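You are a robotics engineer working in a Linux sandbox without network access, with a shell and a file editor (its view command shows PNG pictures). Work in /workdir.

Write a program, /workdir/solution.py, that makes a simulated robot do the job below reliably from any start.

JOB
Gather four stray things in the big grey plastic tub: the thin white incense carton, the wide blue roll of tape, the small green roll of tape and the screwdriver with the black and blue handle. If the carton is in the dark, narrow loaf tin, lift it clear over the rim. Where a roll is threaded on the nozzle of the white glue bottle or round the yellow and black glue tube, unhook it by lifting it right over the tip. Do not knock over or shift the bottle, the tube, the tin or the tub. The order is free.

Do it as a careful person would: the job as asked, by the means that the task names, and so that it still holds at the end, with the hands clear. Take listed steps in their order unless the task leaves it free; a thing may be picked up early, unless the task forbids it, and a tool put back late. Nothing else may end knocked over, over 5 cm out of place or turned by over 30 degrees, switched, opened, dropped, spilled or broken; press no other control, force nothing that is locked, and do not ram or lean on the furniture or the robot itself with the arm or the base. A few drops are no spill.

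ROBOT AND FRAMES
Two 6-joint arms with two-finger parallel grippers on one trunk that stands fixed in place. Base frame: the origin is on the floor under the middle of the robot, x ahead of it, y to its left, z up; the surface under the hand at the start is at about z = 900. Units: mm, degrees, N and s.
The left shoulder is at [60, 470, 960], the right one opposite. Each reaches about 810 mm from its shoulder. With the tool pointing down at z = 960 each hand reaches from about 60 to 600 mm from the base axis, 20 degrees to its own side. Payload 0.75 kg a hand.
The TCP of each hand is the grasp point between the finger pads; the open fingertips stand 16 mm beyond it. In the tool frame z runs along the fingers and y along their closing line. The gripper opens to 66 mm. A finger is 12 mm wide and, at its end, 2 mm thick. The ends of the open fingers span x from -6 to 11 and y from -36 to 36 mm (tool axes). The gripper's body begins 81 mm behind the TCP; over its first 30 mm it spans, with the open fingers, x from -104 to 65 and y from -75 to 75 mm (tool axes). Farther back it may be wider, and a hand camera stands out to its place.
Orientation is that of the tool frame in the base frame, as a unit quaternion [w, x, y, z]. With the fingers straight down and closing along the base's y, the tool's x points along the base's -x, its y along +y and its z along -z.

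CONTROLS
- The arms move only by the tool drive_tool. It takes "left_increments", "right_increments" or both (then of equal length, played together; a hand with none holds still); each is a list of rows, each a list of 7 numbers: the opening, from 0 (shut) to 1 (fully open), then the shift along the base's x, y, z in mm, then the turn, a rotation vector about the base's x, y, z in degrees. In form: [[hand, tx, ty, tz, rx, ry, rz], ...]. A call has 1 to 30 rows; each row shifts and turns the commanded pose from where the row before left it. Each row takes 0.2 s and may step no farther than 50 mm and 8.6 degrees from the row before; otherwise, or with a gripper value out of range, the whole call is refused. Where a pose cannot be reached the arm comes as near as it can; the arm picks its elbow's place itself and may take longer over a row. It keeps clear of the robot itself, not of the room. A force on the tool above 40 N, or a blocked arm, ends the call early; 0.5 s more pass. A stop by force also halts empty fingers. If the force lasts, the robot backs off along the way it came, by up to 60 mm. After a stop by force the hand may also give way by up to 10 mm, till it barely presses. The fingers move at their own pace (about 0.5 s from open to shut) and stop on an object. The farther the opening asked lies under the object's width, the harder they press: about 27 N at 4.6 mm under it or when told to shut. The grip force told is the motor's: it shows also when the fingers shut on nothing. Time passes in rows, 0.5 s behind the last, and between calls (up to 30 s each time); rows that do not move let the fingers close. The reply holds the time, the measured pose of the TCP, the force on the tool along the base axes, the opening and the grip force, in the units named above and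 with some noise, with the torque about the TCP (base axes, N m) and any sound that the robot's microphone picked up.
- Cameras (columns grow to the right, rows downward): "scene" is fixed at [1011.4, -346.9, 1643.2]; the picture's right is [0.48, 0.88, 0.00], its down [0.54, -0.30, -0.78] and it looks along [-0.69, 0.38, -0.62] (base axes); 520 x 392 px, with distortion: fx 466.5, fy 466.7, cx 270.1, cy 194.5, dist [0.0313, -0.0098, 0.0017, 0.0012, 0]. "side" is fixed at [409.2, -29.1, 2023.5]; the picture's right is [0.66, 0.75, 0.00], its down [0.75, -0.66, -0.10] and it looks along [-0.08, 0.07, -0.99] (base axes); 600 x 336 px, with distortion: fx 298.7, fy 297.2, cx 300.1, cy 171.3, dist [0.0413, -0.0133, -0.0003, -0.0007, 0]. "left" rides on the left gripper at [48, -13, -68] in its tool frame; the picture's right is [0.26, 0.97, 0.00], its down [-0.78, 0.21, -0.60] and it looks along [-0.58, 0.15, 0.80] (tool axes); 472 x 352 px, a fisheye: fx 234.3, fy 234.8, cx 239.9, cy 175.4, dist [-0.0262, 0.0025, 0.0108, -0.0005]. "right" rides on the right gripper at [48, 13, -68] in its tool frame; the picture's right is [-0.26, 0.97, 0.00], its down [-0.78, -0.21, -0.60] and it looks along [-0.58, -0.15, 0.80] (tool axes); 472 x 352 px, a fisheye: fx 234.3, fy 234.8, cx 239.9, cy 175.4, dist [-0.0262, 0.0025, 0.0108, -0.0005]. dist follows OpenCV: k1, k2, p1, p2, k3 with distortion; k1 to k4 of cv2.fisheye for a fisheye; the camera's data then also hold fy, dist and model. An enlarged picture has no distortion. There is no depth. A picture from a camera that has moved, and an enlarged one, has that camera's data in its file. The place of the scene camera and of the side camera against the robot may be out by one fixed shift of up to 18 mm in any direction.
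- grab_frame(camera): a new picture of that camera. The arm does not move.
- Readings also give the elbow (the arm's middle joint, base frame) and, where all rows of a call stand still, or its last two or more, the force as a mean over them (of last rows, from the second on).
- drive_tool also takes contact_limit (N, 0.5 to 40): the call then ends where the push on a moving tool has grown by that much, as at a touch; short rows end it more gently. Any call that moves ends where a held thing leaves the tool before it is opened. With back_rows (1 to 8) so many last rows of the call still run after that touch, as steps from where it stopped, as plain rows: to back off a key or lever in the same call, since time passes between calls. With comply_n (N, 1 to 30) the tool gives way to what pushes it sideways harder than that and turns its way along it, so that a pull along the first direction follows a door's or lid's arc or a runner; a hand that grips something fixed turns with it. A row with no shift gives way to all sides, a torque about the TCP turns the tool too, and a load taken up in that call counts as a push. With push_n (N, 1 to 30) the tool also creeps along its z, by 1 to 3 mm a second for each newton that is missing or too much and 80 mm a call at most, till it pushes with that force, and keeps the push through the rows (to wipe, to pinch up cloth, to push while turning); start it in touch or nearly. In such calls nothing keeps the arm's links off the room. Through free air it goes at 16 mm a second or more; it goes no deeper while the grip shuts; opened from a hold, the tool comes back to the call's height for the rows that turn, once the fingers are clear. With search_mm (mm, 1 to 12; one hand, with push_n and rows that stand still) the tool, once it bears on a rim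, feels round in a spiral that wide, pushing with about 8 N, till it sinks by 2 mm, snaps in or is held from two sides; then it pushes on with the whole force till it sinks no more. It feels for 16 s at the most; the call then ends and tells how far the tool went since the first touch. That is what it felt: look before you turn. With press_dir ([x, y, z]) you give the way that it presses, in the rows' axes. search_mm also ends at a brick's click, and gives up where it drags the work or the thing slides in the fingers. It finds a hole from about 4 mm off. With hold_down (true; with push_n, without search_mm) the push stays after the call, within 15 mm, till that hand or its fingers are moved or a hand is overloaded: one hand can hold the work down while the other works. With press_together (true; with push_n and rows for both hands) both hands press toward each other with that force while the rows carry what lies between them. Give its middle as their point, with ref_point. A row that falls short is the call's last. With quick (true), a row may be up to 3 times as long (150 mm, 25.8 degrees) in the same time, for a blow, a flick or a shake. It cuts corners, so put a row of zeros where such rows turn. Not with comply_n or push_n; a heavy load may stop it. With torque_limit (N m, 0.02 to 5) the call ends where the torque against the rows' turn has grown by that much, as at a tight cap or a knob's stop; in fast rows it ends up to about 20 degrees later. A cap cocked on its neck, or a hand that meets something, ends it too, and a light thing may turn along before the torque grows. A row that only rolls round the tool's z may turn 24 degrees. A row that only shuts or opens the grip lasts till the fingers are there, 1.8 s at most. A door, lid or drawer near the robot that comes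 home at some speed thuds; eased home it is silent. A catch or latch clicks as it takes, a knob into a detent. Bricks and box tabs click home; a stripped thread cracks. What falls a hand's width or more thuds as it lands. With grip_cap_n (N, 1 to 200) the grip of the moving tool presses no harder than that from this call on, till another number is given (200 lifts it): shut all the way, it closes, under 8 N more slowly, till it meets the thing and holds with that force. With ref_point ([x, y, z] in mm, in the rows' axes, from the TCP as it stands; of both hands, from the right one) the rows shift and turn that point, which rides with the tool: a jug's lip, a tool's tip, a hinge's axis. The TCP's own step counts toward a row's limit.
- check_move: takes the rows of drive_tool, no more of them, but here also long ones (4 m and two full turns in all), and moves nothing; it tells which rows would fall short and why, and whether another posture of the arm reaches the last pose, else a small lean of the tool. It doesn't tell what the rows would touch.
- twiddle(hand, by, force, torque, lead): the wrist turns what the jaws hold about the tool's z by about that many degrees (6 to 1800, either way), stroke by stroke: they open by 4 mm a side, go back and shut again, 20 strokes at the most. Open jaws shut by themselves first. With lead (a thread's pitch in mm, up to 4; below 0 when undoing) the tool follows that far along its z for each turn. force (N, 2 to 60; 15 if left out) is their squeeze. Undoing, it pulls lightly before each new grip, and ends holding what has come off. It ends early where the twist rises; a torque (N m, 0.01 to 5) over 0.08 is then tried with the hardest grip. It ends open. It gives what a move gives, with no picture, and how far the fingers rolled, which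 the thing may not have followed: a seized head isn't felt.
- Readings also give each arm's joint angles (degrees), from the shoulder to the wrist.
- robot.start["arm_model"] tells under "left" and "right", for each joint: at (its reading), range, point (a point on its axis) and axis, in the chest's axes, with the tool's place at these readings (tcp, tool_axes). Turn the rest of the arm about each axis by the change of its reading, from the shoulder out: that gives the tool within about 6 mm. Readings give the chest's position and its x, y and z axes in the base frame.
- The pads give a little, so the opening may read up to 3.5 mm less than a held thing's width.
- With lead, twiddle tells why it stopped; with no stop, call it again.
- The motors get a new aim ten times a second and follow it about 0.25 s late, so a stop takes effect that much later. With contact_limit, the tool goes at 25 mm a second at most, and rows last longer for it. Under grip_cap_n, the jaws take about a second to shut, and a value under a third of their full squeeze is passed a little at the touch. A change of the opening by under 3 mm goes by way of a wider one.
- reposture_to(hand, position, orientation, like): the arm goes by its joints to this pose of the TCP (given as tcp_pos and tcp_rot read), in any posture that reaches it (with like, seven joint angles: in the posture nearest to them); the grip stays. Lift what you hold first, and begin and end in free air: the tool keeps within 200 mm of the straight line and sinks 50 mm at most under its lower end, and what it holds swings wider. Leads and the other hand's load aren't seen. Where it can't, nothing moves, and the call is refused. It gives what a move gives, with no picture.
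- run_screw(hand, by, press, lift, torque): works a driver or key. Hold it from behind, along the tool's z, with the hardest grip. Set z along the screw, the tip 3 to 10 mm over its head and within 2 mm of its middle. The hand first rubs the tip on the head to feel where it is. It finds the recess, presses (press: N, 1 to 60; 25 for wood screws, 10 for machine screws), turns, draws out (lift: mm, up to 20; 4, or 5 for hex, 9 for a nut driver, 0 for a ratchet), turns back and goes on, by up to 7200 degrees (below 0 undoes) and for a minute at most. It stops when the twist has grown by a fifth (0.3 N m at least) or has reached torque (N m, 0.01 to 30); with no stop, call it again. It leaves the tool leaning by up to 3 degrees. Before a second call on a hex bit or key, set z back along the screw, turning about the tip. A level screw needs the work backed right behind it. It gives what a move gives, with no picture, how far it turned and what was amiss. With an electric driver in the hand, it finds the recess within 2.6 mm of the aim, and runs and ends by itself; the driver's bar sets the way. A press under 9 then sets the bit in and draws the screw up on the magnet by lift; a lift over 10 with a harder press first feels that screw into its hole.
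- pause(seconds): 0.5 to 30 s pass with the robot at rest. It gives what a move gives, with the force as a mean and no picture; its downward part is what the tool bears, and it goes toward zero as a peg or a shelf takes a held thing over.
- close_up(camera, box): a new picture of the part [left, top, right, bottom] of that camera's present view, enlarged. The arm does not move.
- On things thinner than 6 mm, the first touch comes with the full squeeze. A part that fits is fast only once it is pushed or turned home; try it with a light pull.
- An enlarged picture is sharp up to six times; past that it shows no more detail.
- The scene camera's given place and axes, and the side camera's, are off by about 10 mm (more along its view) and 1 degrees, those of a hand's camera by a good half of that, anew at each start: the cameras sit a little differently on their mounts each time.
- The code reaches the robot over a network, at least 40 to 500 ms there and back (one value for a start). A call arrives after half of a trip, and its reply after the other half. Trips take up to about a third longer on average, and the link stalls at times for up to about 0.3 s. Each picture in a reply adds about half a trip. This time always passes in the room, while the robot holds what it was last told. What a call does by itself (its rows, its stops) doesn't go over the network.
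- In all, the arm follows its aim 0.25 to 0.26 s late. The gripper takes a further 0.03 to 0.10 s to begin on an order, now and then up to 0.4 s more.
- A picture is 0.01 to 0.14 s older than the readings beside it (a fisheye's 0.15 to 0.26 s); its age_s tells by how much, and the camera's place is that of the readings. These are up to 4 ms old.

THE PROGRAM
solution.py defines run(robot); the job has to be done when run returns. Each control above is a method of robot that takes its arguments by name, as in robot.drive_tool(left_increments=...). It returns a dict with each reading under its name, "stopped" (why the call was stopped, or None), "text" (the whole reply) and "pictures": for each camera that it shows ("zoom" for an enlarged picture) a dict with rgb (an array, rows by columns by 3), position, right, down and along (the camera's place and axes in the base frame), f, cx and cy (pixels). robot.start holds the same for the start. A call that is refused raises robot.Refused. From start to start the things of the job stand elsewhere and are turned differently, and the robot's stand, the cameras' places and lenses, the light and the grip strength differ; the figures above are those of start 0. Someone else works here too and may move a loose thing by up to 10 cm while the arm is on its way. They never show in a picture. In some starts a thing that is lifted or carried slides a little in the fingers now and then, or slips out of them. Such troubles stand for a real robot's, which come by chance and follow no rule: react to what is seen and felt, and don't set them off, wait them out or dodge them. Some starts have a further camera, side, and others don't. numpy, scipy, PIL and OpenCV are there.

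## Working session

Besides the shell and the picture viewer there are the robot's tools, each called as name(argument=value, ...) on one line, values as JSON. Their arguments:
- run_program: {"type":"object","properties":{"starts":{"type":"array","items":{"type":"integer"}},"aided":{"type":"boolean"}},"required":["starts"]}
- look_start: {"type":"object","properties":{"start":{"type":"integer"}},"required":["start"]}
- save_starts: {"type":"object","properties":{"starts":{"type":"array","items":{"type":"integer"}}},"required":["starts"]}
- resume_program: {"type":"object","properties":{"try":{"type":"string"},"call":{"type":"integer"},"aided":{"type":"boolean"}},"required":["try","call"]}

Start 0 reads:
time: 0.0
left_tcp_pos: [300.6, 470.0, 1190.6]
left_tcp_rot: [-0.003, 0.0, 1.0, 0.0]
left_force: [0.1, 0.3, -0.4]
left_moment: [-0.03, 0.02, -0.01]
left_gripper_width: 66.0
left_grip_force: 0.0
left_joint angles: [0.0, -16.9, 0.0, 82.1, 0.0, 115.3, 0.0]
left_elbow: [30.0, 470.1, 1264.0]
right_tcp_pos: [250.9, -146.3, 1192.8]
right_tcp_rot: [-0.003, 0.0, 1.0, -0.004]
right_force: [0.4, 0.3, 1.1]
right_moment: [-0.04, -0.02, -0.03]
right_gripper_width: 66.0
right_grip_force: 0.1
right_joint angles: [59.5, 11.5, 0.0, 48.4, 0.0, 120.6, 59.4]
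right_elbow: [120.0, -367.9, 1242.1]
chest position: [0.2, 0.1, 960.0]
chest axes: [[1.0, -0.0002, 0.0], [0.0002, 1.0, 0.0], [0.0, 0.0, 1.0]]
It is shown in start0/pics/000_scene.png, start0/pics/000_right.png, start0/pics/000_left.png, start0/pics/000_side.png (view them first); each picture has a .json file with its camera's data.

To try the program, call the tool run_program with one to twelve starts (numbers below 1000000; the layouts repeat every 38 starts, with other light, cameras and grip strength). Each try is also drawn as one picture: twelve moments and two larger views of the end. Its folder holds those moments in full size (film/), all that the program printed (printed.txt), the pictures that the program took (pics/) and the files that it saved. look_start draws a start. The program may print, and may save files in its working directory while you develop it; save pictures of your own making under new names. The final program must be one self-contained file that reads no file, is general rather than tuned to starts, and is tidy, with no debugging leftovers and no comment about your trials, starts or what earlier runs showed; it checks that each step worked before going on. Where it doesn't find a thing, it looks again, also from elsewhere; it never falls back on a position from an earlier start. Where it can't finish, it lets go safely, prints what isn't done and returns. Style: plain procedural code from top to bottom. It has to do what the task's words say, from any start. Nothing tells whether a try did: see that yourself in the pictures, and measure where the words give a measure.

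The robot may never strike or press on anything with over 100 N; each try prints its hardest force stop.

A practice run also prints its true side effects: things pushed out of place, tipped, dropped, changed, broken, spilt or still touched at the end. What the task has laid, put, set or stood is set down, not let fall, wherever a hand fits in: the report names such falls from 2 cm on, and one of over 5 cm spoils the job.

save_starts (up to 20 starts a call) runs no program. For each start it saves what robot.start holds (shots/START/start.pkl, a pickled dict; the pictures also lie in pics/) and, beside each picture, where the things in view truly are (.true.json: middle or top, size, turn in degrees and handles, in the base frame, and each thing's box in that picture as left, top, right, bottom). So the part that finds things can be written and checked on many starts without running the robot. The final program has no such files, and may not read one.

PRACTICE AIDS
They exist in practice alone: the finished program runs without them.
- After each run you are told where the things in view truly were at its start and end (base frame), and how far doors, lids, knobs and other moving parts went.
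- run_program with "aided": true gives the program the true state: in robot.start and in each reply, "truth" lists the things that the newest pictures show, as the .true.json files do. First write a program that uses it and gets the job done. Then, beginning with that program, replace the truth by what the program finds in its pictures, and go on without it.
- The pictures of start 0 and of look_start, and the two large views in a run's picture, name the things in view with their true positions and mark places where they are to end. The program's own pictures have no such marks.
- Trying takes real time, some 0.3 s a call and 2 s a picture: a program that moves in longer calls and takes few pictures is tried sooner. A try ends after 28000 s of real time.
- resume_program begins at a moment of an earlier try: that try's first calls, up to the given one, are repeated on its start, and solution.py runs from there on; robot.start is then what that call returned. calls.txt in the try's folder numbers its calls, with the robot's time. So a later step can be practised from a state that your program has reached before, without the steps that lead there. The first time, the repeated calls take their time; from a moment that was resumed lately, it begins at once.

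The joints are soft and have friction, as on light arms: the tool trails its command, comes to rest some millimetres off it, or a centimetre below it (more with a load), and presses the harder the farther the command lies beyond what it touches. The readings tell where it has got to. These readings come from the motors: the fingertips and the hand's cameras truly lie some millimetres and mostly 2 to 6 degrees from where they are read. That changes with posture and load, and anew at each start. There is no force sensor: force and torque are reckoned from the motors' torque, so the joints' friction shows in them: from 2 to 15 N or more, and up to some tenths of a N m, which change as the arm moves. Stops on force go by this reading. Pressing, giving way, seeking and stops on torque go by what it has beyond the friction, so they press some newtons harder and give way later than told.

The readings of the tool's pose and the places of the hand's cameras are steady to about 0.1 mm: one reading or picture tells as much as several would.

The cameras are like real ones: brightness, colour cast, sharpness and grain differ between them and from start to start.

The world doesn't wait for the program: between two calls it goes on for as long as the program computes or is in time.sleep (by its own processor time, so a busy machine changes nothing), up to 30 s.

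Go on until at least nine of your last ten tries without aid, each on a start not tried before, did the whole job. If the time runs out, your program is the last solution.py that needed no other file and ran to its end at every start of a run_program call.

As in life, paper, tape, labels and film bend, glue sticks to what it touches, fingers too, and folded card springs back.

```bash
cd /workdir; ls -laR . | head -50; cat start0/pics/*.json; nproc; free -g; python3 -c "import sys; print(sys.version)"; pip list 2>/dev/null
```

```text
.:
total 16
drwxr-xr-x  4 agent agent 4096 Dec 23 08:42 .
drwxr-xr-x 22 root  root  4096 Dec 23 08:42 ..
drwxr-xr-x  2 agent agent 4096 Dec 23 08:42 pics
drwxr-xr-x  3 agent agent 4096 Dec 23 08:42 start0

./pics:
total 8
drwxr-xr-x 2 agent agent 4096 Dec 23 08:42 .
drwxr-xr-x 4 agent agent 4096 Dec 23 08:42 ..

./start0:
total 12
drwxr-xr-x 3 agent agent 4096 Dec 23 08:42 .
drwxr-xr-x 4 agent agent 4096 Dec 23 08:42 ..
drwxr-xr-x 2 agent agent 4096 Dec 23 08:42 pics

./start0/pics:
total 1132
drwxr-xr-x 2 agent agent   4096 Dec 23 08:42 .
drwxr-xr-x 3 agent agent   4096 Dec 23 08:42 ..
-rw-r--r-- 1 agent agent    273 Jan  1  1970 000_left.json
-rw-r--r-- 1 agent agent 260004 Jan  1  1970 000_left.png
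-rw-r--r-- 1 agent agent    276 Jan  1  1970 000_right.json
-rw-r--r-- 1 agent agent 223856 Jan  1  1970 000_right.png
-rw-r--r-- 1 agent agent    275 Jan  1  1970 000_scene.json
-rw-r--r-- 1 agent agent 295962 Jan  1  1970 000_scene.png
-rw-r--r-- 1 agent agent    272 Jan  1  1970 000_side.json
-rw-r--r-- 1 agent agent 347111 Jan  1  1970 000_side.png
{"position": [253.8, 457.6, 1258.9], "right": [-0.2571, 0.9664, 0.0014], "down": [0.7794, 0.2065, 0.5915], "along": [0.5713, 0.1531, -0.8064], "f": 234.3, "cx": 239.9, "cy": 175.4, "fy": 234.8, "dist": [-0.0262, 0.0025, 0.0108, -0.0005], "model": "fisheye", "age_s": 0.245}{"position": [203.6, -133.4, 1261.5], "right": [0.2554, 0.9668, -0.0091], "down": [0.7779, -0.1998, 0.5957], "along": [0.5741, -0.1593, -0.8031], "f": 234.3, "cx": 239.9, "cy": 175.4, "fy": 234.8, "dist": [-0.0262, 0.0025, 0.0108, -0.0005], "model": "fisheye", "age_s": 0.174}{"position": [1011.4, -346.9, 1643.2], "right": [0.4802, 0.8772, 0.0], "down": [0.5446, -0.2981, -0.7839], "along": [-0.6876, 0.3764, -0.6209], "f": 466.5, "cx": 270.1, "cy": 194.5, "fy": 466.7, "dist": [0.0313, -0.0098, 0.0017, 0.0012, 0], "model": "radial", "age_s": 0.097}{"position": [409.2, -29.1, 2023.5], "right": [0.6603, 0.751, 0.0], "down": [0.747, -0.6567, -0.104], "along": [-0.0781, 0.0687, -0.9946], "f": 298.7, "cx": 300.1, "cy": 171.3, "fy": 297.2, "dist": [0.0413, -0.0133, -0.0003, -0.0007, 0], "model": "radial", "age_s": 0.079}2
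               total        used        free      shared  buff/cache   available
Mem:               3           0           3           0           0           3
Swap:              0           0           0
3.13.15 (main, Aug  5 2026, 12:25:43) [GCC 15.3.0]
```

View /workdir/start0/pics/000_scene.png

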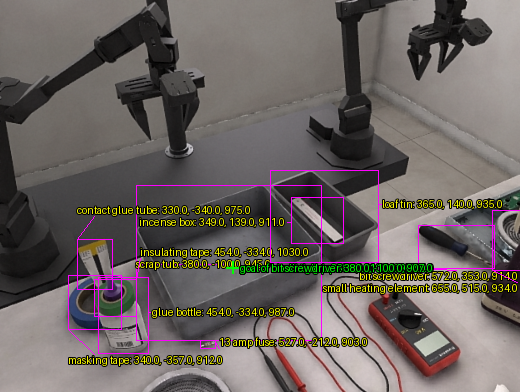

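View /workdir/start0/pics/000_right.png

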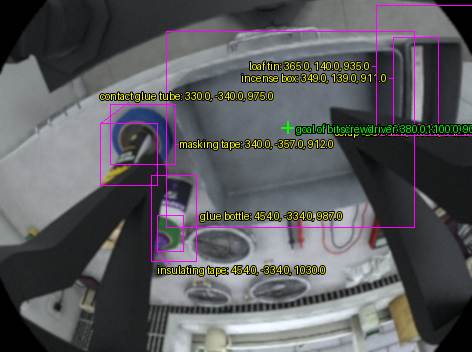

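View /workdir/start0/pics/000_left.png

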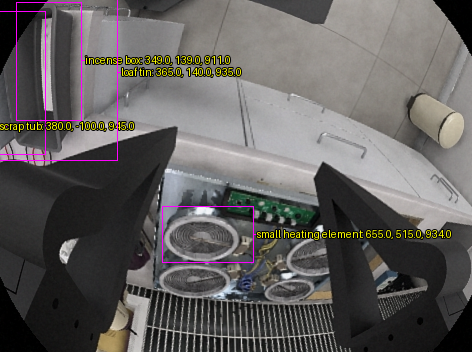

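View /workdir/start0/pics/000_side.png

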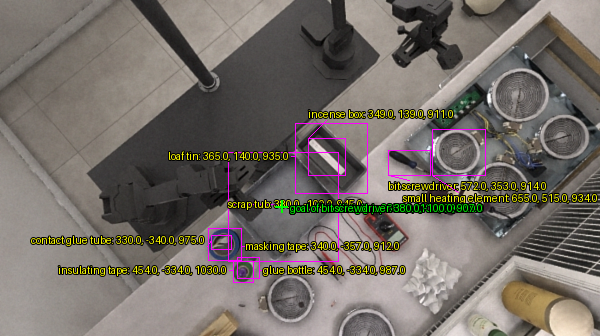

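save_starts(starts=[0,1,2,3,4,5,6,7,8,9,10,11,12,13,14,15,16,17,18,19])

```text
shots/0: start.pkl, pics/000_scene.true.json, pics/000_right.true.json, pics/000_left.true.json, pics/000_side.true.json
shots/1: start.pkl, pics/000_scene.true.json, pics/000_right.true.json, pics/000_left.true.json, pics/000_side.true.json
shots/2: start.pkl, pics/000_scene.true.json, pics/000_right.true.json, pics/000_left.true.json, pics/000_side.true.json
shots/3: start.pkl, pics/000_scene.true.json, pics/000_right.true.json, pics/000_left.true.json, pics/000_side.true.json
shots/4: start.pkl, pics/000_scene.true.json, pics/000_right.true.json, pics/000_left.true.json, pics/000_side.true.json
shots/5: start.pkl, pics/000_scene.true.json, pics/000_right.true.json, pics/000_left.true.json, pics/000_side.true.json
shots/6: start.pkl, pics/000_scene.true.json, pics/000_right.true.json, pics/000_left.true.json, pics/000_side.true.json
shots/7: start.pkl, pics/000_scene.true.json, pics/000_right.true.json, pics/000_left.true.json, pics/000_side.true.json
shots/8: start.pkl, pics/000_scene.true.json, pics/000_right.true.json, pics/000_left.true.json, pics/000_side.true.json
shots/9: start.pkl, pics/000_scene.true.json, pics/000_right.true.json, pics/000_left.true.json, pics/000_side.true.json
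shots/10: start.pkl, pics/000_scene.true.json, pics/000_right.true.json, pics/000_left.true.json, pics/000_side.true.json
shots/11: start.pkl, pics/000_scene.true.json, pics/000_right.true.json, pics/000_left.true.json, pics/000_side.true.json
shots/12: start.pkl, pics/000_scene.true.json, pics/000_right.true.json, pics/000_left.true.json, pics/000_side.true.json
shots/13: start.pkl, pics/000_scene.true.json, pics/000_right.true.json, pics/000_left.true.json, pics/000_side.true.json
shots/14: start.pkl, pics/000_scene.true.json, pics/000_right.true.json, pics/000_left.true.json, pics/000_side.true.json
shots/15: start.pkl, pics/000_scene.true.json, pics/000_right.true.json, pics/000_left.true.json, pics/000_side.true.json
shots/16: start.pkl, pics/000_scene.true.json, pics/000_right.true.json, pics/000_left.true.json, pics/000_side.true.json
shots/17: start.pkl, pics/000_scene.true.json, pics/000_right.true.json, pics/000_left.true.json, pics/000_side.true.json
shots/18: start.pkl, pics/000_scene.true.json, pics/000_right.true.json, pics/000_left.true.json, pics/000_side.true.json
shots/19: start.pkl, pics/000_scene.true.json, pics/000_right.true.json, pics/000_left.true.json, pics/000_side.true.json
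```

```bash
cd /workdir; ls shots shots/0 shots/0/*; python3 -c "
import numpy, scipy, cv2, PIL; print(numpy.__version__, scipy.__version__, cv2.__version__, PIL.__version__)"; python3 -c "import torch"; python3 -c "import sklearn"; python3 -c "import matplotlib"; which gcc g++ cc clang; df -h .; lscpu | head -30
```

```text
shots/0/start.pkl

shots:
0
1
10
11
12
13
14
15
16
17
18
19
2
3
4
5
6
7
8
9

shots/0:
pics
start.pkl

shots/0/pics:
000_left.json
000_left.png
000_left.true.json
000_right.json
000_right.png
000_right.true.json
000_scene.json
000_scene.png
000_scene.true.json
000_side.json
000_side.png
000_side.true.json
2.3.5 1.16.1 4.12.0 12.3.0
Filesystem      Size  Used Avail Use% Mounted on
/dev/vda        252G  1.4G   80G   2% /Traceback (most recent call last):
  File "<string>", line 1, in <module>
    import torch
ModuleNotFoundError: No module named 'torch'
Traceback (most recent call last):
  File "<string>", line 1, in <module>
    import sklearn
ModuleNotFoundError: No module named 'sklearn'
Traceback (most recent call last):
  File "<string>", line 1, in <module>
    import matplotlib
ModuleNotFoundError: No module named 'matplotlib'
which: no gcc in (/usr/local/sbin:/usr/local/bin:/usr/sbin:/usr/bin:/sbin:/bin)
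which: no g++ in (/usr/local/sbin:/usr/local/bin:/usr/sbin:/usr/bin:/sbin:/bin)
which: no cc in (/usr/local/sbin:/usr/local/bin:/usr/sbin:/usr/bin:/sbin:/bin)
which: no clang in (/usr/local/sbin:/usr/local/bin:/usr/sbin:/usr/bin:/sbin:/bin)
bash: lscpu: command not found
```

save_starts(starts=[20,21,22,23,24,25,26,27,28,29,30,31,32,33,34,35,36,37])

```text
shots/20: start.pkl, pics/000_scene.true.json, pics/000_right.true.json, pics/000_left.true.json, pics/000_side.true.json
shots/21: start.pkl, pics/000_scene.true.json, pics/000_right.true.json, pics/000_left.true.json, pics/000_side.true.json
shots/22: start.pkl, pics/000_scene.true.json, pics/000_right.true.json, pics/000_left.true.json, pics/000_side.true.json
shots/23: start.pkl, pics/000_scene.true.json, pics/000_right.true.json, pics/000_left.true.json, pics/000_side.true.json
shots/24: start.pkl, pics/000_scene.true.json, pics/000_right.true.json, pics/000_left.true.json, pics/000_side.true.json
shots/25: start.pkl, pics/000_scene.true.json, pics/000_right.true.json, pics/000_left.true.json, pics/000_side.true.json
shots/26: start.pkl, pics/000_scene.true.json, pics/000_right.true.json, pics/000_left.true.json, pics/000_side.true.json
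shots/27: start.pkl, pics/000_scene.true.json, pics/000_right.true.json, pics/000_left.true.json, pics/000_side.true.json
shots/28: start.pkl, pics/000_scene.true.json, pics/000_right.true.json, pics/000_left.true.json, pics/000_side.true.json
shots/29: start.pkl, pics/000_scene.true.json, pics/000_right.true.json, pics/000_left.true.json, pics/000_side.true.json
shots/30: start.pkl, pics/000_scene.true.json, pics/000_right.true.json, pics/000_left.true.json, pics/000_side.true.json
shots/31: start.pkl, pics/000_scene.true.json, pics/000_right.true.json, pics/000_left.true.json, pics/000_side.true.json
shots/32: start.pkl, pics/000_scene.true.json, pics/000_right.true.json, pics/000_left.true.json, pics/000_side.true.json
shots/33: start.pkl, pics/000_scene.true.json, pics/000_right.true.json, pics/000_left.true.json, pics/000_side.true.json
shots/34: start.pkl, pics/000_scene.true.json, pics/000_right.true.json, pics/000_left.true.json, pics/000_side.true.json
shots/35: start.pkl, pics/000_scene.true.json, pics/000_right.true.json, pics/000_left.true.json, pics/000_side.true.json
shots/36: start.pkl, pics/000_scene.true.json, pics/000_right.true.json, pics/000_left.true.json, pics/000_side.true.json
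shots/37: start.pkl, pics/000_scene.true.json, pics/000_right.true.json, pics/000_left.true.json, pics/000_side.true.json
```

```bash
cd /workdir; mkdir -p dev view; cat > dev/table.py <<'EOF'
import json,glob,pickle,sys,os
names=['scrap tub','loaf tin','incense box','glue bottle','insulating tape','contact glue tube','masking tape','bit screwdriver']
for s in sorted(int(os.path.basename(p)) for p in glob.glob('shots/*')):
    th={}
    for f in glob.glob(f'shots/{s}/pics/*.true.json'):
        for t in json.load(open(f))['things']: th[t['name']]=t
    print(s, ' | '.join((f"{n.split()[0][:4]} {th[n]['centre'][0]:.0f},{th[n]['centre'][1]:.0f},{th[n]['centre'][2]:.0f} y{th[n]['yaw']:.0f} t{th[n]['tilt']:.0f}" if n in th else n+' --') for n in names), [n for n in th if n not in names and n not in ('13 amp fuse','small heating element')])
EOF
python3 dev/table.py; python3 - <<'EOF'
import json,glob,collections,pickle
sz=collections.defaultdict(set)
for f in glob.glob('/workdir/shots/*/pics/*.true.json'):
    for t in json.load(open(f))['things']: sz[t['name']].add(tuple(t['size']))
for k,v in sz.items(): print(k,v)
for s in range(38):
    d=pickle.load(open(f'/workdir/shots/{s}/start.pkl','rb'))
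    p=d['pictures']
    print(s,list(p),p['scene']['position'],p['scene']['along'],p['scene']['f'],p['scene']['rgb'].shape,p['side']['position'] if 'side' in p else None, p['left']['f'],p['left']['rgb'].shape,d['left_tcp_pos'],d['right_tcp_pos'],d['chest position'])
EOF
```

```text
0 scra 380,-100,945 y-90 t0 | loaf 365,140,935 y3 t0 | ince 349,139,911 y-87 t90 | glue 454,-334,987 y-115 t0 | insu 454,-334,1030 y-115 t0 | cont 330,-340,975 y-90 t0 | mask 340,-357,912 y-90 t0 | bit 572,353,914 y108 t92 []
1 scra 380,-50,945 y-90 t0 | loaf 365,195,935 y0 t0 | ince 349,195,911 y-90 t90 | glue 457,-336,987 y105 t0 | insu 457,-336,1030 y106 t0 | cont 330,-290,975 y-90 t0 | mask 340,-307,912 y-90 t0 | bit 572,403,914 y108 t92 ['support batten']
2 scra 380,0,945 y-90 t0 | loaf 361,259,935 y-175 t0 | ince 377,260,911 y95 t90 | glue 455,-236,987 y121 t0 | insu 455,-236,1030 y122 t0 | cont 330,-240,975 y-90 t0 | mask 340,-257,912 y-90 t0 | bit 572,453,914 y108 t92 ['support batten', 'flat bit', 'impact driver']
3 scra 380,-50,945 y-90 t0 | loaf 365,195,935 y0 t0 | ince 349,195,911 y-90 t90 | glue 459,-341,987 y-124 t0 | insu 459,-341,1030 y-124 t0 | cont 330,-290,975 y-90 t0 | mask 340,-307,912 y-90 t0 | bit 572,403,914 y108 t92 []
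4 scra 380,-100,945 y-90 t0 | loaf 365,145,935 y0 t0 | ince 349,145,911 y-90 t90 | glue 437,-318,987 y79 t0 | insu 437,-318,1030 y80 t0 | cont 330,-340,975 y-90 t0 | mask 340,-357,912 y-90 t0 | bit 572,353,914 y108 t92 []
5 scra 430,0,945 y-90 t0 | loaf 415,245,935 y0 t0 | ince 399,245,911 y-90 t90 | glue 495,-307,987 y85 t0 | insu 495,-307,1030 y85 t0 | cont 380,-240,975 y-90 t0 | mask 390,-257,912 y-90 t0 | bit 622,453,914 y108 t92 ['support batten', 'flat bit']
6 scra 380,0,945 y-90 t0 | loaf 368,231,935 y-1 t0 | ince 352,231,911 y-91 t90 | glue 451,-303,987 y75 t0 | insu 451,-303,1030 y75 t0 | cont 330,-240,975 y-90 t0 | mask 340,-257,912 y-90 t0 | bit 572,453,914 y108 t92 ['support batten', 'flat bit', 'red lead plug', 'black test lead']
7 scra 480,0,945 y-90 t0 | loaf 465,245,935 y0 t0 | ince 449,245,911 y-90 t90 | glue 548,-206,987 y-119 t0 | insu 548,-206,1030 y-119 t0 | cont 430,-240,975 y-90 t0 | mask 440,-257,912 y-90 t0 | bit 672,453,914 y108 t92 ['support batten', 'flat bit']
8 scra 380,-50,945 y-90 t0 | loaf 365,195,935 y0 t0 | ince 349,195,911 y-90 t90 | glue 460,-316,987 y-90 t0 | insu 460,-316,1030 y-90 t0 | cont 330,-290,975 y-90 t0 | mask 340,-307,912 y-90 t0 | bit 572,403,914 y108 t92 ['flat bit', 'support batten']
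9 scra 480,-50,945 y-90 t0 | loaf 465,195,935 y0 t0 | ince 449,195,911 y-90 t90 | glue 542,-278,987 y91 t0 | insu 542,-278,1030 y92 t0 | cont 430,-290,975 y-90 t0 | mask 440,-307,912 y-90 t0 | bit 672,403,914 y108 t92 ['flat bit']
10 scra 430,-50,945 y-90 t0 | loaf 415,195,935 y0 t0 | ince 399,195,911 y-90 t90 | glue 513,-296,987 y-179 t0 | insu 513,-296,1030 y-178 t0 | cont 380,-290,975 y-90 t0 | mask 390,-307,912 y-90 t0 | bit 622,403,914 y108 t92 ['flat bit', 'support batten']
11 scra 480,-100,945 y-90 t0 | loaf 445,150,935 y170 t0 | ince 461,147,911 y80 t90 | glue 555,-371,987 y-94 t0 | insu 555,-371,1030 y-94 t0 | cont 430,-340,975 y-90 t0 | mask 440,-357,912 y-90 t0 | bit 672,353,914 y108 t92 []
12 scra 480,-100,945 y-90 t0 | loaf 465,145,935 y0 t0 | ince 449,145,911 y-90 t90 | glue 567,-407,987 y-103 t0 | insu 567,-407,1030 y-102 t0 | cont 430,-340,975 y-90 t0 | mask 440,-357,912 y-90 t0 | bit 672,353,914 y108 t92 []
13 scra 430,-100,945 y-90 t0 | loaf 415,145,935 y0 t0 | ince 399,145,911 y-90 t90 | glue 503,-415,987 y-85 t0 | insu 503,-415,1030 y-85 t0 | cont 380,-340,975 y-90 t0 | mask 390,-357,912 y-90 t0 | bit 622,353,914 y108 t92 []
14 scra 430,-50,945 y-90 t0 | loaf 415,195,935 y0 t0 | ince 399,195,911 y-90 t90 | glue 509,-249,987 y-174 t0 | insu 509,-249,1030 y-174 t0 | cont 380,-290,975 y-90 t0 | mask 390,-307,912 y-90 t0 | bit 622,403,914 y108 t92 []
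15 scra 430,-50,945 y-90 t0 | loaf 415,195,935 y0 t0 | ince 399,195,911 y-90 t90 | glue 508,-329,987 y-1 t0 | insu 508,-329,1030 y-1 t0 | cont 380,-290,975 y-90 t0 | mask 390,-307,912 y-90 t0 | bit 622,403,914 y108 t92 []
16 scra 355,-100,945 y-88 t0 | loaf 365,145,935 y0 t0 | ince 349,145,911 y-90 t90 | glue 437,-386,987 y95 t0 | insu 437,-386,1030 y95 t0 | cont 330,-340,975 y-90 t0 | mask 340,-357,912 y-90 t0 | bit 572,353,914 y108 t92 []
17 scra 353,-80,945 y86 t0 | loaf 365,195,935 y0 t0 | ince 349,195,911 y-90 t90 | glue 458,-298,987 y143 t0 | insu 458,-298,1030 y143 t0 | cont 330,-290,975 y-90 t0 | mask 340,-307,912 y-90 t0 | bit 572,403,914 y108 t92 []
18 scra 480,0,945 y-90 t0 | loaf 448,250,935 y3 t0 | ince 432,249,911 y-87 t90 | glue 568,-237,987 y-75 t0 | insu 568,-237,1030 y-74 t0 | cont 430,-240,975 y-90 t0 | mask 440,-257,912 y-90 t0 | bit 672,453,914 y108 t92 ['support batten', 'flat bit']
19 scra 430,-50,945 y-90 t0 | loaf 415,195,935 y0 t0 | ince 399,195,911 y-90 t90 | glue 509,-248,987 y161 t0 | insu 509,-248,1030 y161 t0 | cont 380,-290,975 y-90 t0 | mask 390,-307,912 y-90 t0 | bit 622,403,914 y108 t92 ['support batten']
20 scra 430,-50,945 y-90 t0 | loaf 415,195,935 y0 t0 | ince 399,195,911 y-90 t90 | glue 494,-323,987 y6 t0 | insu 494,-323,1030 y6 t0 | cont 380,-290,975 y-90 t0 | mask 390,-307,912 y-90 t0 | bit 622,403,914 y108 t92 ['support batten']
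21 scra 380,-100,945 y-90 t0 | loaf 365,145,935 y0 t0 | ince 349,145,911 y-90 t90 | glue 437,-344,987 y92 t0 | insu 437,-344,1030 y92 t0 | cont 330,-340,975 y-90 t0 | mask 340,-357,912 y-90 t0 | bit 572,353,914 y108 t92 []
22 scra 380,-100,945 y-90 t0 | loaf 365,145,935 y0 t0 | ince 349,145,911 y-90 t90 | glue 452,-424,987 y-141 t0 | insu 452,-424,1030 y-141 t0 | cont 330,-340,975 y-90 t0 | mask 340,-357,912 y-90 t0 | bit 572,353,914 y108 t92 []
23 scra 380,-100,945 y-90 t0 | loaf 365,145,935 y0 t0 | ince 349,145,911 y-90 t90 | glue 461,-416,987 y91 t0 | insu 461,-416,1030 y91 t0 | cont 330,-340,975 y-90 t0 | mask 340,-357,912 y-90 t0 | bit 572,353,914 y108 t92 []
24 scra 430,-50,945 y-90 t0 | loaf 415,195,935 y0 t0 | ince 399,195,911 y-90 t90 | glue 504,-364,987 y22 t0 | insu 504,-364,1030 y22 t0 | cont 380,-290,975 y-90 t0 | mask 390,-307,912 y-90 t0 | bit 622,403,914 y108 t92 []
25 scra 480,-50,945 y-90 t0 | loaf 445,198,935 y6 t0 | ince 429,196,911 y-84 t90 | glue 550,-270,987 y99 t0 | insu 550,-270,1030 y99 t0 | cont 430,-290,975 y-90 t0 | mask 440,-307,912 y-90 t0 | bit 672,403,914 y108 t92 ['flat bit']
26 scra 430,-100,945 y-90 t0 | loaf 415,145,935 y0 t0 | ince 399,145,911 y-90 t90 | glue 513,-387,987 y110 t0 | insu 513,-387,1030 y110 t0 | cont 380,-340,975 y-90 t0 | mask 390,-357,912 y-90 t0 | bit 622,353,914 y108 t92 []
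27 scra 480,-50,945 y-90 t0 | loaf 465,195,935 y0 t0 | ince 449,195,911 y-90 t90 | glue 536,-270,987 y-88 t0 | insu 536,-270,1030 y-88 t0 | cont 430,-290,975 y-90 t0 | mask 440,-307,912 y-90 t0 | bit 672,403,914 y108 t92 []
28 scra 401,6,945 y-86 t0 | loaf 415,245,935 y0 t0 | ince 399,245,911 y-90 t90 | glue 508,-254,987 y141 t0 | insu 508,-254,1030 y141 t0 | cont 380,-240,975 y-90 t0 | mask 390,-257,912 y-90 t0 | bit 622,453,914 y108 t92 ['support batten', 'flat bit']
29 scra 480,-50,945 y-90 t0 | loaf 465,195,935 y0 t0 | ince 449,195,911 y-90 t90 | glue 540,-380,987 y75 t0 | insu 540,-380,1030 y75 t0 | cont 430,-290,975 y-90 t0 | mask 440,-307,912 y-90 t0 | bit 672,403,914 y108 t92 []
30 scra 380,-100,945 y-90 t0 | loaf 360,160,935 y-180 t0 | ince 376,160,911 y90 t90 | glue 461,-353,987 y57 t0 | insu 461,-353,1030 y57 t0 | cont 330,-340,975 y-90 t0 | mask 340,-357,912 y-90 t0 | bit 572,353,914 y108 t92 []
31 scra 430,0,945 y-90 t0 | loaf 415,245,935 y0 t0 | ince 399,245,911 y-90 t90 | glue 509,-288,987 y107 t0 | insu 509,-288,1030 y107 t0 | cont 380,-240,975 y-90 t0 | mask 390,-257,912 y-90 t0 | bit 622,453,914 y108 t92 ['support batten', 'flat bit']
32 scra 430,0,945 y-90 t0 | loaf 426,241,935 y-5 t0 | ince 410,242,911 y-94 t90 | glue 497,-345,987 y-29 t0 | insu 497,-345,1030 y-29 t0 | cont 380,-240,975 y-90 t0 | mask 390,-257,912 y-90 t0 | bit 622,453,914 y108 t92 ['support batten', 'flat bit']
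33 scra 430,-50,945 y-90 t0 | loaf 415,195,935 y0 t0 | ince 399,195,911 y-90 t90 | glue 499,-314,987 y138 t0 | insu 499,-314,1030 y138 t0 | cont 380,-290,975 y-90 t0 | mask 390,-307,912 y-90 t0 | bit 622,403,914 y108 t92 []
34 scra 430,-100,945 y-90 t0 | loaf 410,149,935 y-10 t0 | ince 394,152,911 y-99 t90 | glue 497,-334,987 y125 t0 | insu 497,-334,1030 y125 t0 | cont 380,-340,975 y-90 t0 | mask 390,-357,912 y-90 t0 | bit 622,353,914 y108 t92 []
35 scra 380,-50,945 y-90 t0 | loaf 379,192,935 y-5 t0 | ince 363,193,911 y-95 t90 | glue 457,-360,987 y-92 t0 | insu 457,-360,1030 y-92 t0 | cont 330,-290,975 y-90 t0 | mask 340,-307,912 y-90 t0 | bit 572,403,914 y108 t92 ['support batten']
36 scra 380,-100,945 y-90 t0 | loaf 365,145,935 y0 t0 | ince 349,145,911 y-90 t90 | glue 471,-373,987 y-80 t0 | insu 471,-373,1030 y-79 t0 | cont 330,-340,975 y-90 t0 | mask 340,-357,912 y-90 t0 | bit 572,353,914 y108 t92 []
37 scra 480,-50,945 y-90 t0 | loaf 473,182,935 y-179 t0 | ince 489,182,911 y91 t90 | glue 552,-333,987 y-126 t0 | insu 552,-333,1030 y-126 t0 | cont 430,-290,975 y-90 t0 | mask 440,-307,912 y-90 t0 | bit 672,403,914 y108 t92 []Traceback (most recent call last):
  File "<stdin>", line 4, in <module>
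KeyError: 'size'
```

```bash
cd /workdir; python3 - <<'EOF'
import json,glob,collections,pickle
sz=collections.defaultdict(set)
for f in glob.glob('/workdir/shots/*/pics/*.true.json'):
    for t in json.load(open(f))['things']: sz[t['name']].add(tuple(t.get('size',())))
for k,v in sz.items(): print(k,v)
for s in range(38):
    d=pickle.load(open(f'/workdir/shots/{s}/start.pkl','rb'))
    p=d['pictures']
    print(s,list(p),p['scene']['position'],p['scene']['along'],p['scene']['f'],p['scene']['rgb'].shape,p['side']['position'] if 'side' in p else None, p['left']['f'],p['left']['rgb'].shape,d['left_tcp_pos'],d['right_tcp_pos'],d['chest position'])
EOF
python3 - <<'EOF'
import cv2,numpy as np,pickle
def sheet(ims,n):
    h=max(i.shape[0] for i in ims); w=max(i.shape[1] for i in ims)
    ims=[np.pad(i,((0,h-i.shape[0]),(0,w-i.shape[1]),(0,0))) for i in ims]
    while len(ims)%n: ims.append(ims[0]*0)
    return np.vstack([np.hstack(ims[i:i+n]) for i in range(0,len(ims),n)])
for k,r in enumerate([range(0,12),range(12,24)]):
    cv2.imwrite(f'/workdir/view/scenes{k}.png',sheet([cv2.imread(f'/workdir/shots/{s}/pics/000_scene.png') for s in r],4))
EOF
```

```text
incense box {(26.0, 14.0, 172.0)}
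scrap tub {(300.0, 250.0, 90.0)}
insulating tape {(62.0, 62.0, 19.0)}
masking tape {(112.0, 112.0, 25.0)}
bit screwdriver {(33.0, 33.0, 166.0)}
contact glue tube {(48.0, 31.0, 150.0)}
glue bottle {(66.0, 42.0, 175.0)}
loaf tin {(250.0, 130.0, 70.0)}
small heating element {(200.0, 165.0, 29.0)}
13 amp fuse {(6.0, 6.0, 25.0)}
flat bit {(7.0, 6.0, 24.0)}
support batten {(360.0, 68.0, 44.0)}
impact driver {(95.0, 223.0, 113.0)}
red lead plug {(10.0, 18.0, 18.0)}
black test lead {()}
0 ['scene', 'right', 'left', 'side'] [1011.4 -346.9 1643.2] [-0.6876  0.3764 -0.6209] 466.5 (392, 520, 3) [ 409.2  -29.1 2023.5] 234.3 (352, 472, 3) [300.6, 470.0, 1190.6] [250.9, -146.3, 1192.8] [0.2, 0.1, 960.0]
1 ['scene', 'right', 'left', 'side'] [-132.9 -488.6 1704.6] [ 0.5409  0.5027 -0.6743] 460.3 (392, 520, 3) [ 460.9 -164.2 2018.3] 234.3 (352, 472, 3) [300.3, 469.9, 1158.0] [300.4, -470.0, 1157.9] [0.0, -0.3, 959.9]
2 ['scene', 'right', 'left', 'side'] [ 264.2 -742.2 2172.1] [ 0.0388  0.5819 -0.8123] 533.8 (392, 520, 3) [ 587.4  -94.  2040.6] 234.3 (352, 472, 3) [300.6, 469.8, 1157.4] [300.2, -470.3, 1158.1] [-0.0, 0.0, 959.9]
3 ['scene', 'right', 'left', 'side'] [ 712.6  674.5 1633.7] [-0.4185 -0.6187 -0.6649] 342.3 (392, 520, 3) [ 363.  -127.3 1984.4] 234.3 (352, 472, 3) [300.6, 470.0, 1192.4] [253.0, -142.4, 1192.4] [-0.0, 0.1, 959.8]
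4 ['scene', 'right', 'left', 'side'] [ 364.8 -651.7 1716.4] [-0.0221  0.6539 -0.7562] 359.9 (392, 520, 3) [ 601.4  235.1 1973.2] 234.3 (352, 472, 3) [300.4, 469.7, 1187.9] [254.7, -140.0, 1192.0] [0.0, 0.0, 960.1]
5 ['scene', 'right', 'left', 'side'] [ 844.8  532.  1798.3] [-0.4452 -0.4378 -0.7811] 350.5 (392, 520, 3) [ 649.2  -81.3 2041.7] 234.3 (352, 472, 3) [255.2, 138.1, 1192.0] [300.7, -470.3, 1158.5] [-0.0, -0.0, 960.1]
6 ['scene', 'right', 'left', 'side'] [ 315.5 -596.3 1845.1] [-0.0197  0.6184 -0.7856] 413.8 (392, 520, 3) [ 617.3  300.7 1993.4] 234.3 (352, 472, 3) [264.9, 120.0, 1192.3] [300.6, -470.1, 1158.8] [-0.0, -0.1, 959.9]
7 ['scene', 'right', 'left', 'side'] [ 414.9  572.8 1887.3] [ 0.0635 -0.5014 -0.8629] 350.2 (392, 520, 3) [ 542.7  -24.2 2068.1] 234.3 (352, 472, 3) [256.6, 136.0, 1192.7] [300.4, -470.6, 1158.7] [0.1, -0.1, 960.1]
8 ['scene', 'right', 'left', 'side'] [ 624.5  471.5 1866.9] [-0.2947 -0.4166 -0.86  ] 329.5 (392, 520, 3) [ 394.4 -313.6 1981.6] 234.3 (352, 472, 3) [300.5, 469.5, 1158.1] [300.5, -469.9, 1158.0] [0.2, 0.1, 959.9]
9 ['scene', 'right', 'left', 'side'] [1052.1 -521.4 1632.2] [-0.64    0.4816 -0.5988] 410.7 (392, 520, 3) [ 613.8 -124.2 2030.1] 234.3 (352, 472, 3) [263.8, 120.7, 1192.6] [300.8, -470.1, 1158.3] [-0.0, -0.1, 960.1]
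10 ['scene', 'right', 'left', 'side'] [1044.   227.5 1758.3] [-0.6301 -0.1656 -0.7586] 414.8 (392, 520, 3) [ 387.1  -95.8 2033.5] 234.3 (352, 472, 3) [300.2, 470.7, 1158.5] [300.6, -470.5, 1158.5] [0.1, 0.1, 960.0]
11 ['scene', 'right', 'left', 'side'] [ 614.3 -702.  2131.2] [-0.1509  0.5289 -0.8352] 465.1 (392, 520, 3) [ 591.   177.8 2006.4] 234.3 (352, 472, 3) [300.9, 469.9, 1190.2] [287.4, -208.0, 1192.8] [-0.1, 0.1, 959.9]
12 ['scene', 'right', 'left', 'side'] [ 600.7  707.4 1700.7] [-0.2257 -0.6879 -0.6898] 347.0 (392, 520, 3) [ 672.7 -226.9 1980.8] 234.3 (352, 472, 3) [300.6, 470.2, 1189.1] [253.1, -140.4, 1192.9] [-0.1, 0.1, 960.0]
13 ['scene', 'right', 'left', 'side'] [ 617.3  657.5 1720.5] [-0.2925 -0.6342 -0.7157] 342.7 (392, 520, 3) [ 544.5 -200.5 1990.3] 234.3 (352, 472, 3) [300.8, 469.6, 1189.7] [304.9, -180.9, 1192.1] [0.2, 0.0, 959.9]
14 ['scene', 'right', 'left', 'side'] [ 696.7  605.3 1751.7] [-0.3545 -0.5204 -0.7769] 343.1 (392, 520, 3) [ 589.4 -135.  1966.4] 234.3 (352, 472, 3) [300.7, 470.3, 1189.9] [258.0, -133.1, 1191.8] [0.2, -0.1, 960.0]
15 ['scene', 'right', 'left', 'side'] [ 380.5 -480.6 1820.5] [-0.0017  0.5297 -0.8482] 353.5 (392, 520, 3) [ 379.1  258.  1976. ] 234.3 (352, 472, 3) [300.8, 470.2, 1190.1] [254.3, -140.6, 1192.1] [0.0, 0.0, 959.9]
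16 ['scene', 'right', 'left', 'side'] [ 914.7   56.4 1843.7] [-0.5651 -0.0582 -0.823 ] 387.9 (392, 520, 3) [ 402.1  316.  1974. ] 234.3 (352, 472, 3) [300.8, 470.1, 1189.7] [277.8, -220.7, 1192.9] [-0.1, -0.0, 960.0]
17 ['scene', 'right', 'left', 'side'] [ 933.1 -254.3 1728.9] [-0.6109  0.3326 -0.7184] 450.5 (392, 520, 3) [ 834.5  213.7 2252.2] 234.3 (352, 472, 3) [300.6, 469.8, 1193.7] [258.0, -133.7, 1192.4] [0.1, 0.1, 960.0]
18 ['scene', 'right', 'left', 'side'] [ 974.3 -251.  1883.7] [-0.5338  0.2551 -0.8062] 386.0 (392, 520, 3) [ 658.1  311.2 2005.6] 234.3 (352, 472, 3) [298.0, 192.8, 1193.2] [300.7, -470.2, 1158.4] [-0.1, 0.1, 960.1]
19 ['scene', 'right', 'left', 'side'] [ 300.4  608.1 1797.5] [ 0.1529 -0.5978 -0.7869] 357.1 (392, 520, 3) [ 388.7 -198.3 2019.3] 234.3 (352, 472, 3) [300.3, 470.1, 1158.1] [300.5, -470.1, 1158.6] [-0.0, 0.1, 960.1]
20 ['scene', 'right', 'left', 'side'] [ 780.3  601.4 1715.5] [-0.4044 -0.5425 -0.7363] 340.7 (392, 520, 3) [ 319.5 -287.2 1987. ] 234.3 (352, 472, 3) [300.6, 470.6, 1158.2] [300.6, -470.1, 1158.3] [-0.0, 0.1, 959.8]
21 ['scene', 'right', 'left', 'side'] [ 970.7 -286.1 1725.4] [-0.6518  0.3151 -0.6898] 456.1 (392, 520, 3) [ 593.4  149.3 1991.2] 234.3 (352, 472, 3) [300.3, 470.0, 1189.0] [284.2, -211.5, 1192.6] [0.1, 0.2, 960.1]
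22 ['scene', 'right', 'left', 'side'] [ 802.6  595.5 2147. ] [-0.3484 -0.4285 -0.8337] 466.1 (392, 520, 3) [ 421.7 -199.8 2007.6] 234.3 (352, 472, 3) [300.8, 470.3, 1190.1] [277.5, -219.4, 1193.2] [0.2, 0.0, 960.1]
23 ['scene', 'right', 'left', 'side'] [ 992.3  158.7 1764.7] [-0.6278 -0.1563 -0.7625] 376.4 (392, 520, 3) [ 333.3  364.8 1949.9] 234.3 (352, 472, 3) [301.0, 470.5, 1189.2] [278.6, -219.5, 1192.3] [-0.1, 0.1, 959.8]
24 ['scene', 'right', 'left', 'side'] [ 379.1 -562.7 1777.1] [ 8.000e-04  5.948e-01 -8.039e-01] 359.6 (392, 520, 3) [ 621.9   46.9 1986.9] 234.3 (352, 472, 3) [300.8, 469.8, 1191.9] [261.0, -127.5, 1192.7] [-0.2, 0.1, 960.0]
25 ['scene', 'right', 'left', 'side'] [ 984.2 -247.9 1841.7] [-0.5839  0.2529 -0.7714] 390.5 (392, 520, 3) [ 513.7   72.2 2038.1] 234.3 (352, 472, 3) [300.5, 469.8, 1158.1] [300.0, -470.2, 1158.2] [-0.1, 0.1, 960.0]
26 ['scene', 'right', 'left', 'side'] [1072.1  191.9 1720.6] [-0.6656 -0.1758 -0.7253] 388.9 (392, 520, 3) [ 322.1 -183.7 1989.1] 234.3 (352, 472, 3) [300.5, 469.8, 1190.5] [305.9, -179.4, 1193.4] [0.0, -0.1, 960.0]
27 ['scene', 'right', 'left', 'side'] [ 397.1 -643.6 1775.8] [-0.006   0.6476 -0.762 ] 396.2 (392, 520, 3) [ 579.7  346.1 1967.2] 234.3 (352, 472, 3) [300.4, 470.1, 1157.8] [300.7, -470.3, 1158.4] [0.1, -0.2, 960.0]
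28 ['scene', 'right', 'left', 'side'] [ 447.  -586.5 1859.5] [-0.0963  0.5942 -0.7986] 421.8 (392, 520, 3) [ 698.9  132.3 2024.3] 234.3 (352, 472, 3) [250.7, 146.6, 1192.0] [300.6, -469.7, 1158.7] [0.1, -0.0, 960.1]
29 ['scene', 'right', 'left', 'side'] [1039.7  263.1 1782.1] [-0.583  -0.216  -0.7832] 376.8 (392, 520, 3) [ 517.   -70.7 2016.6] 234.3 (352, 472, 3) [300.5, 469.6, 1189.6] [256.5, -135.8, 1192.5] [0.0, -0.1, 959.9]
30 ['scene', 'right', 'left', 'side'] [ 970.6 -366.4 1676. ] [-0.6369  0.3918 -0.664 ] 470.8 (392, 520, 3) [ 549.8    2.5 2008.9] 234.3 (352, 472, 3) [300.7, 469.9, 1188.0] [254.9, -138.1, 1192.5] [-0.1, 0.1, 960.1]
31 ['scene', 'right', 'left', 'side'] [ 636.   692.3 1751.8] [-0.2772 -0.5906 -0.7579] 336.2 (392, 520, 3) [ 282.7   57.3 2060.5] 234.3 (352, 472, 3) [255.0, 139.4, 1191.9] [300.4, -470.0, 1158.4] [-0.1, 0.1, 960.2]
32 ['scene', 'right', 'left', 'side'] [ 649.   732.5 1700.6] [-0.2933 -0.642  -0.7084] 331.2 (392, 520, 3) [ 598.3   -9.6 2055.8] 234.3 (352, 472, 3) [263.1, 123.5, 1192.2] [300.5, -469.8, 1158.1] [0.1, -0.1, 960.1]
33 ['scene', 'right', 'left', 'side'] [ 966.3 -428.9 2116.1] [-0.4371  0.3554 -0.8262] 533.8 (392, 520, 3) [4.7230e+02 1.1000e+00 2.0001e+03] 234.3 (352, 472, 3) [301.1, 469.9, 1186.4] [259.1, -130.7, 1191.9] [0.0, 0.2, 959.9]
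34 ['scene', 'right', 'left', 'side'] [ 818.9  391.  1850.4] [-0.4112 -0.3564 -0.839 ] 357.5 (392, 520, 3) [ 550.1 -282.3 1961.3] 234.3 (352, 472, 3) [300.6, 469.9, 1190.1] [263.1, -122.6, 1192.3] [0.0, 0.1, 959.9]
35 ['scene', 'right', 'left', 'side'] [ 961.5  345.3 1735.5] [-0.6233 -0.2978 -0.7231] 409.0 (392, 520, 3) [ 422.9 -157.  2024. ] 234.3 (352, 472, 3) [300.3, 470.2, 1158.2] [300.3, -470.6, 1158.3] [-0.0, -0.0, 960.1]
36 ['scene', 'right', 'left', 'side'] [1035.8 -206.9 1693.4] [-0.7315  0.2085 -0.6492] 418.9 (392, 520, 3) [ 483.6 -155.6 2000.5] 234.3 (352, 472, 3) [300.9, 469.8, 1189.1] [298.9, -190.4, 1192.4] [0.1, -0.1, 960.0]
37 ['scene', 'right', 'left', 'side'] [ 997.5 -404.7 1667.1] [-0.5835  0.4466 -0.6783] 434.8 (392, 520, 3) [ 539.5   99.6 1998.5] 234.3 (352, 472, 3) [300.9, 470.4, 1188.3] [256.2, -136.6, 1192.1] [0.1, -0.1, 960.0]
```

View /workdir/view/scenes0.png

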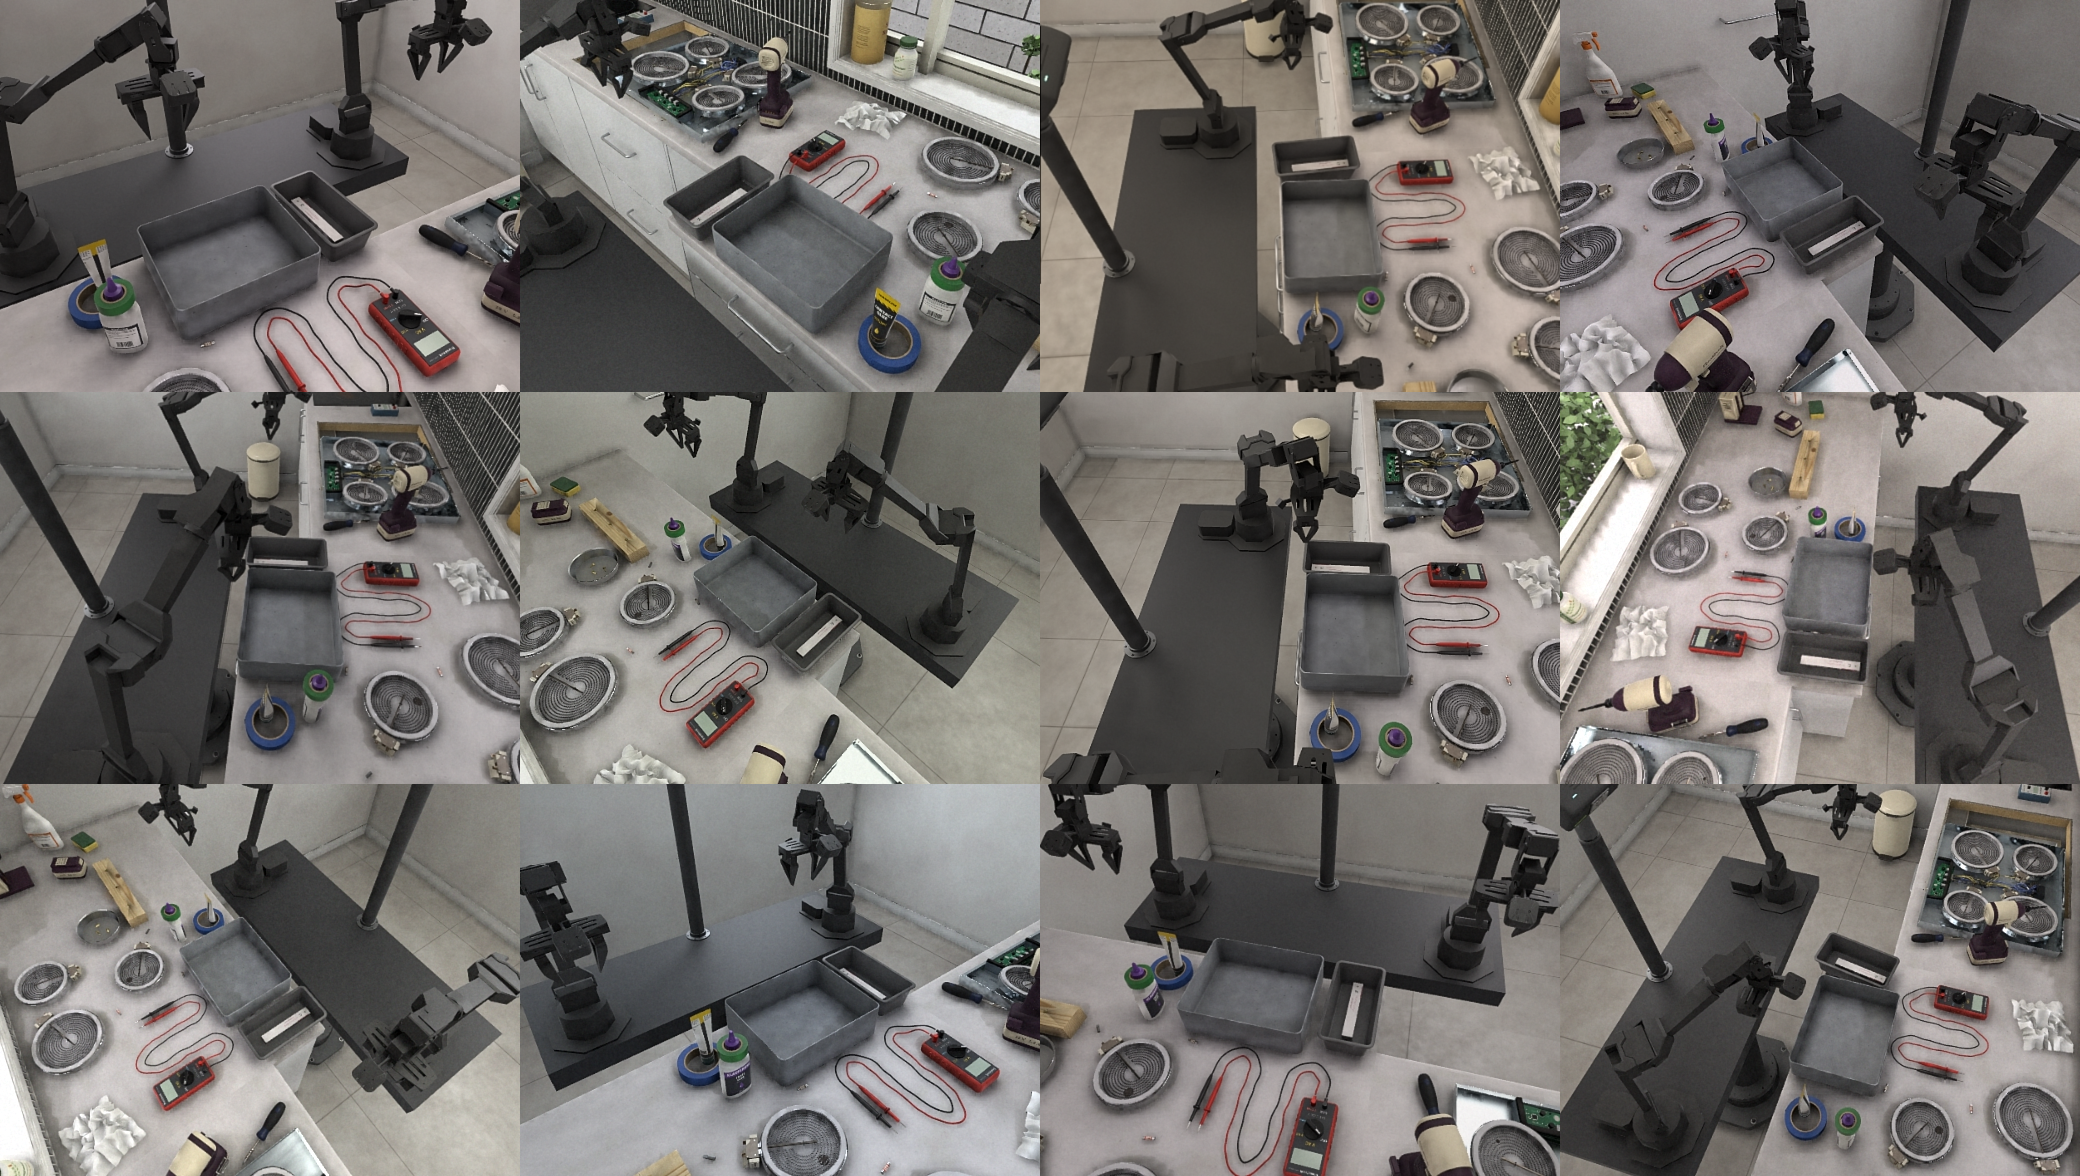

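```bash
cd /workdir; cat > solution.py <<'EOF'
import numpy as np, time, pickle
def run(robot):
    s = robot.start
    print([k for k in s], dir(robot))
    print(s.get('truth'))
    log=[]
    for cam,box in [('scene',[60,230,170,360]),('scene',[85,265,150,330]),('scene',[400,200,510,290]),('scene',[260,160,390,270]),('side',[195,215,275,295]),('right',[90,90,230,270])]:
        t=time.time()
        r=robot.close_up(camera=cam,box=box)
        print(time.time()-t, r['text'], {c:{a:(b if a!='rgb' else b.shape) for a,b in p.items()} for c,p in r['pictures'].items()})
    t=time.time()
    r=robot.drive_tool(right_increments=[[1,15,-19,0,0,0,0]]*10, left_increments=[[1,15,-10,0,0,0,0]]*10)
    print(time.time()-t, r['text'], list(r), {c:{a:(b if a!='rgb' else b.shape) for a,b in p.items()} for c,p in r['pictures'].items()})
    t=time.time()
    r=robot.pause(seconds=1)
    print(time.time()-t, r['text'], list(r))
    t=time.time()
    r=robot.grab_frame(camera='right')
    print(time.time()-t, r['text'], list(r))
    t=time.time()
    r=robot.drive_tool(right_increments=[[1,0,0,-5,0,0,0]]*10)
    print(time.time()-t, r['text'], list(r), list(r['pictures']))
    r=robot.close_up(camera='right',box=[140,100,340,250])
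    print(r['text'], {c:{a:(b if a!='rgb' else b.shape) for a,b in p.items()} for c,p in r['pictures'].items()})
    t=time.time()
    r=robot.drive_tool(right_increments=[[0,0,0,0,0,0,0]]*4)
    print(time.time()-t, r['text'], list(r), list(r['pictures']))
    r=robot.close_up(camera='right',box=[140,100,340,250])
    t=time.time()
    r=robot.check_move(left_increments=[[1,200,0,-250,0,0,0],[1,30,0,0,0,0,0],[1,30,0,0,0,0,0]])
    print(time.time()-t, r)
EOF
```

```text
(no output)
```

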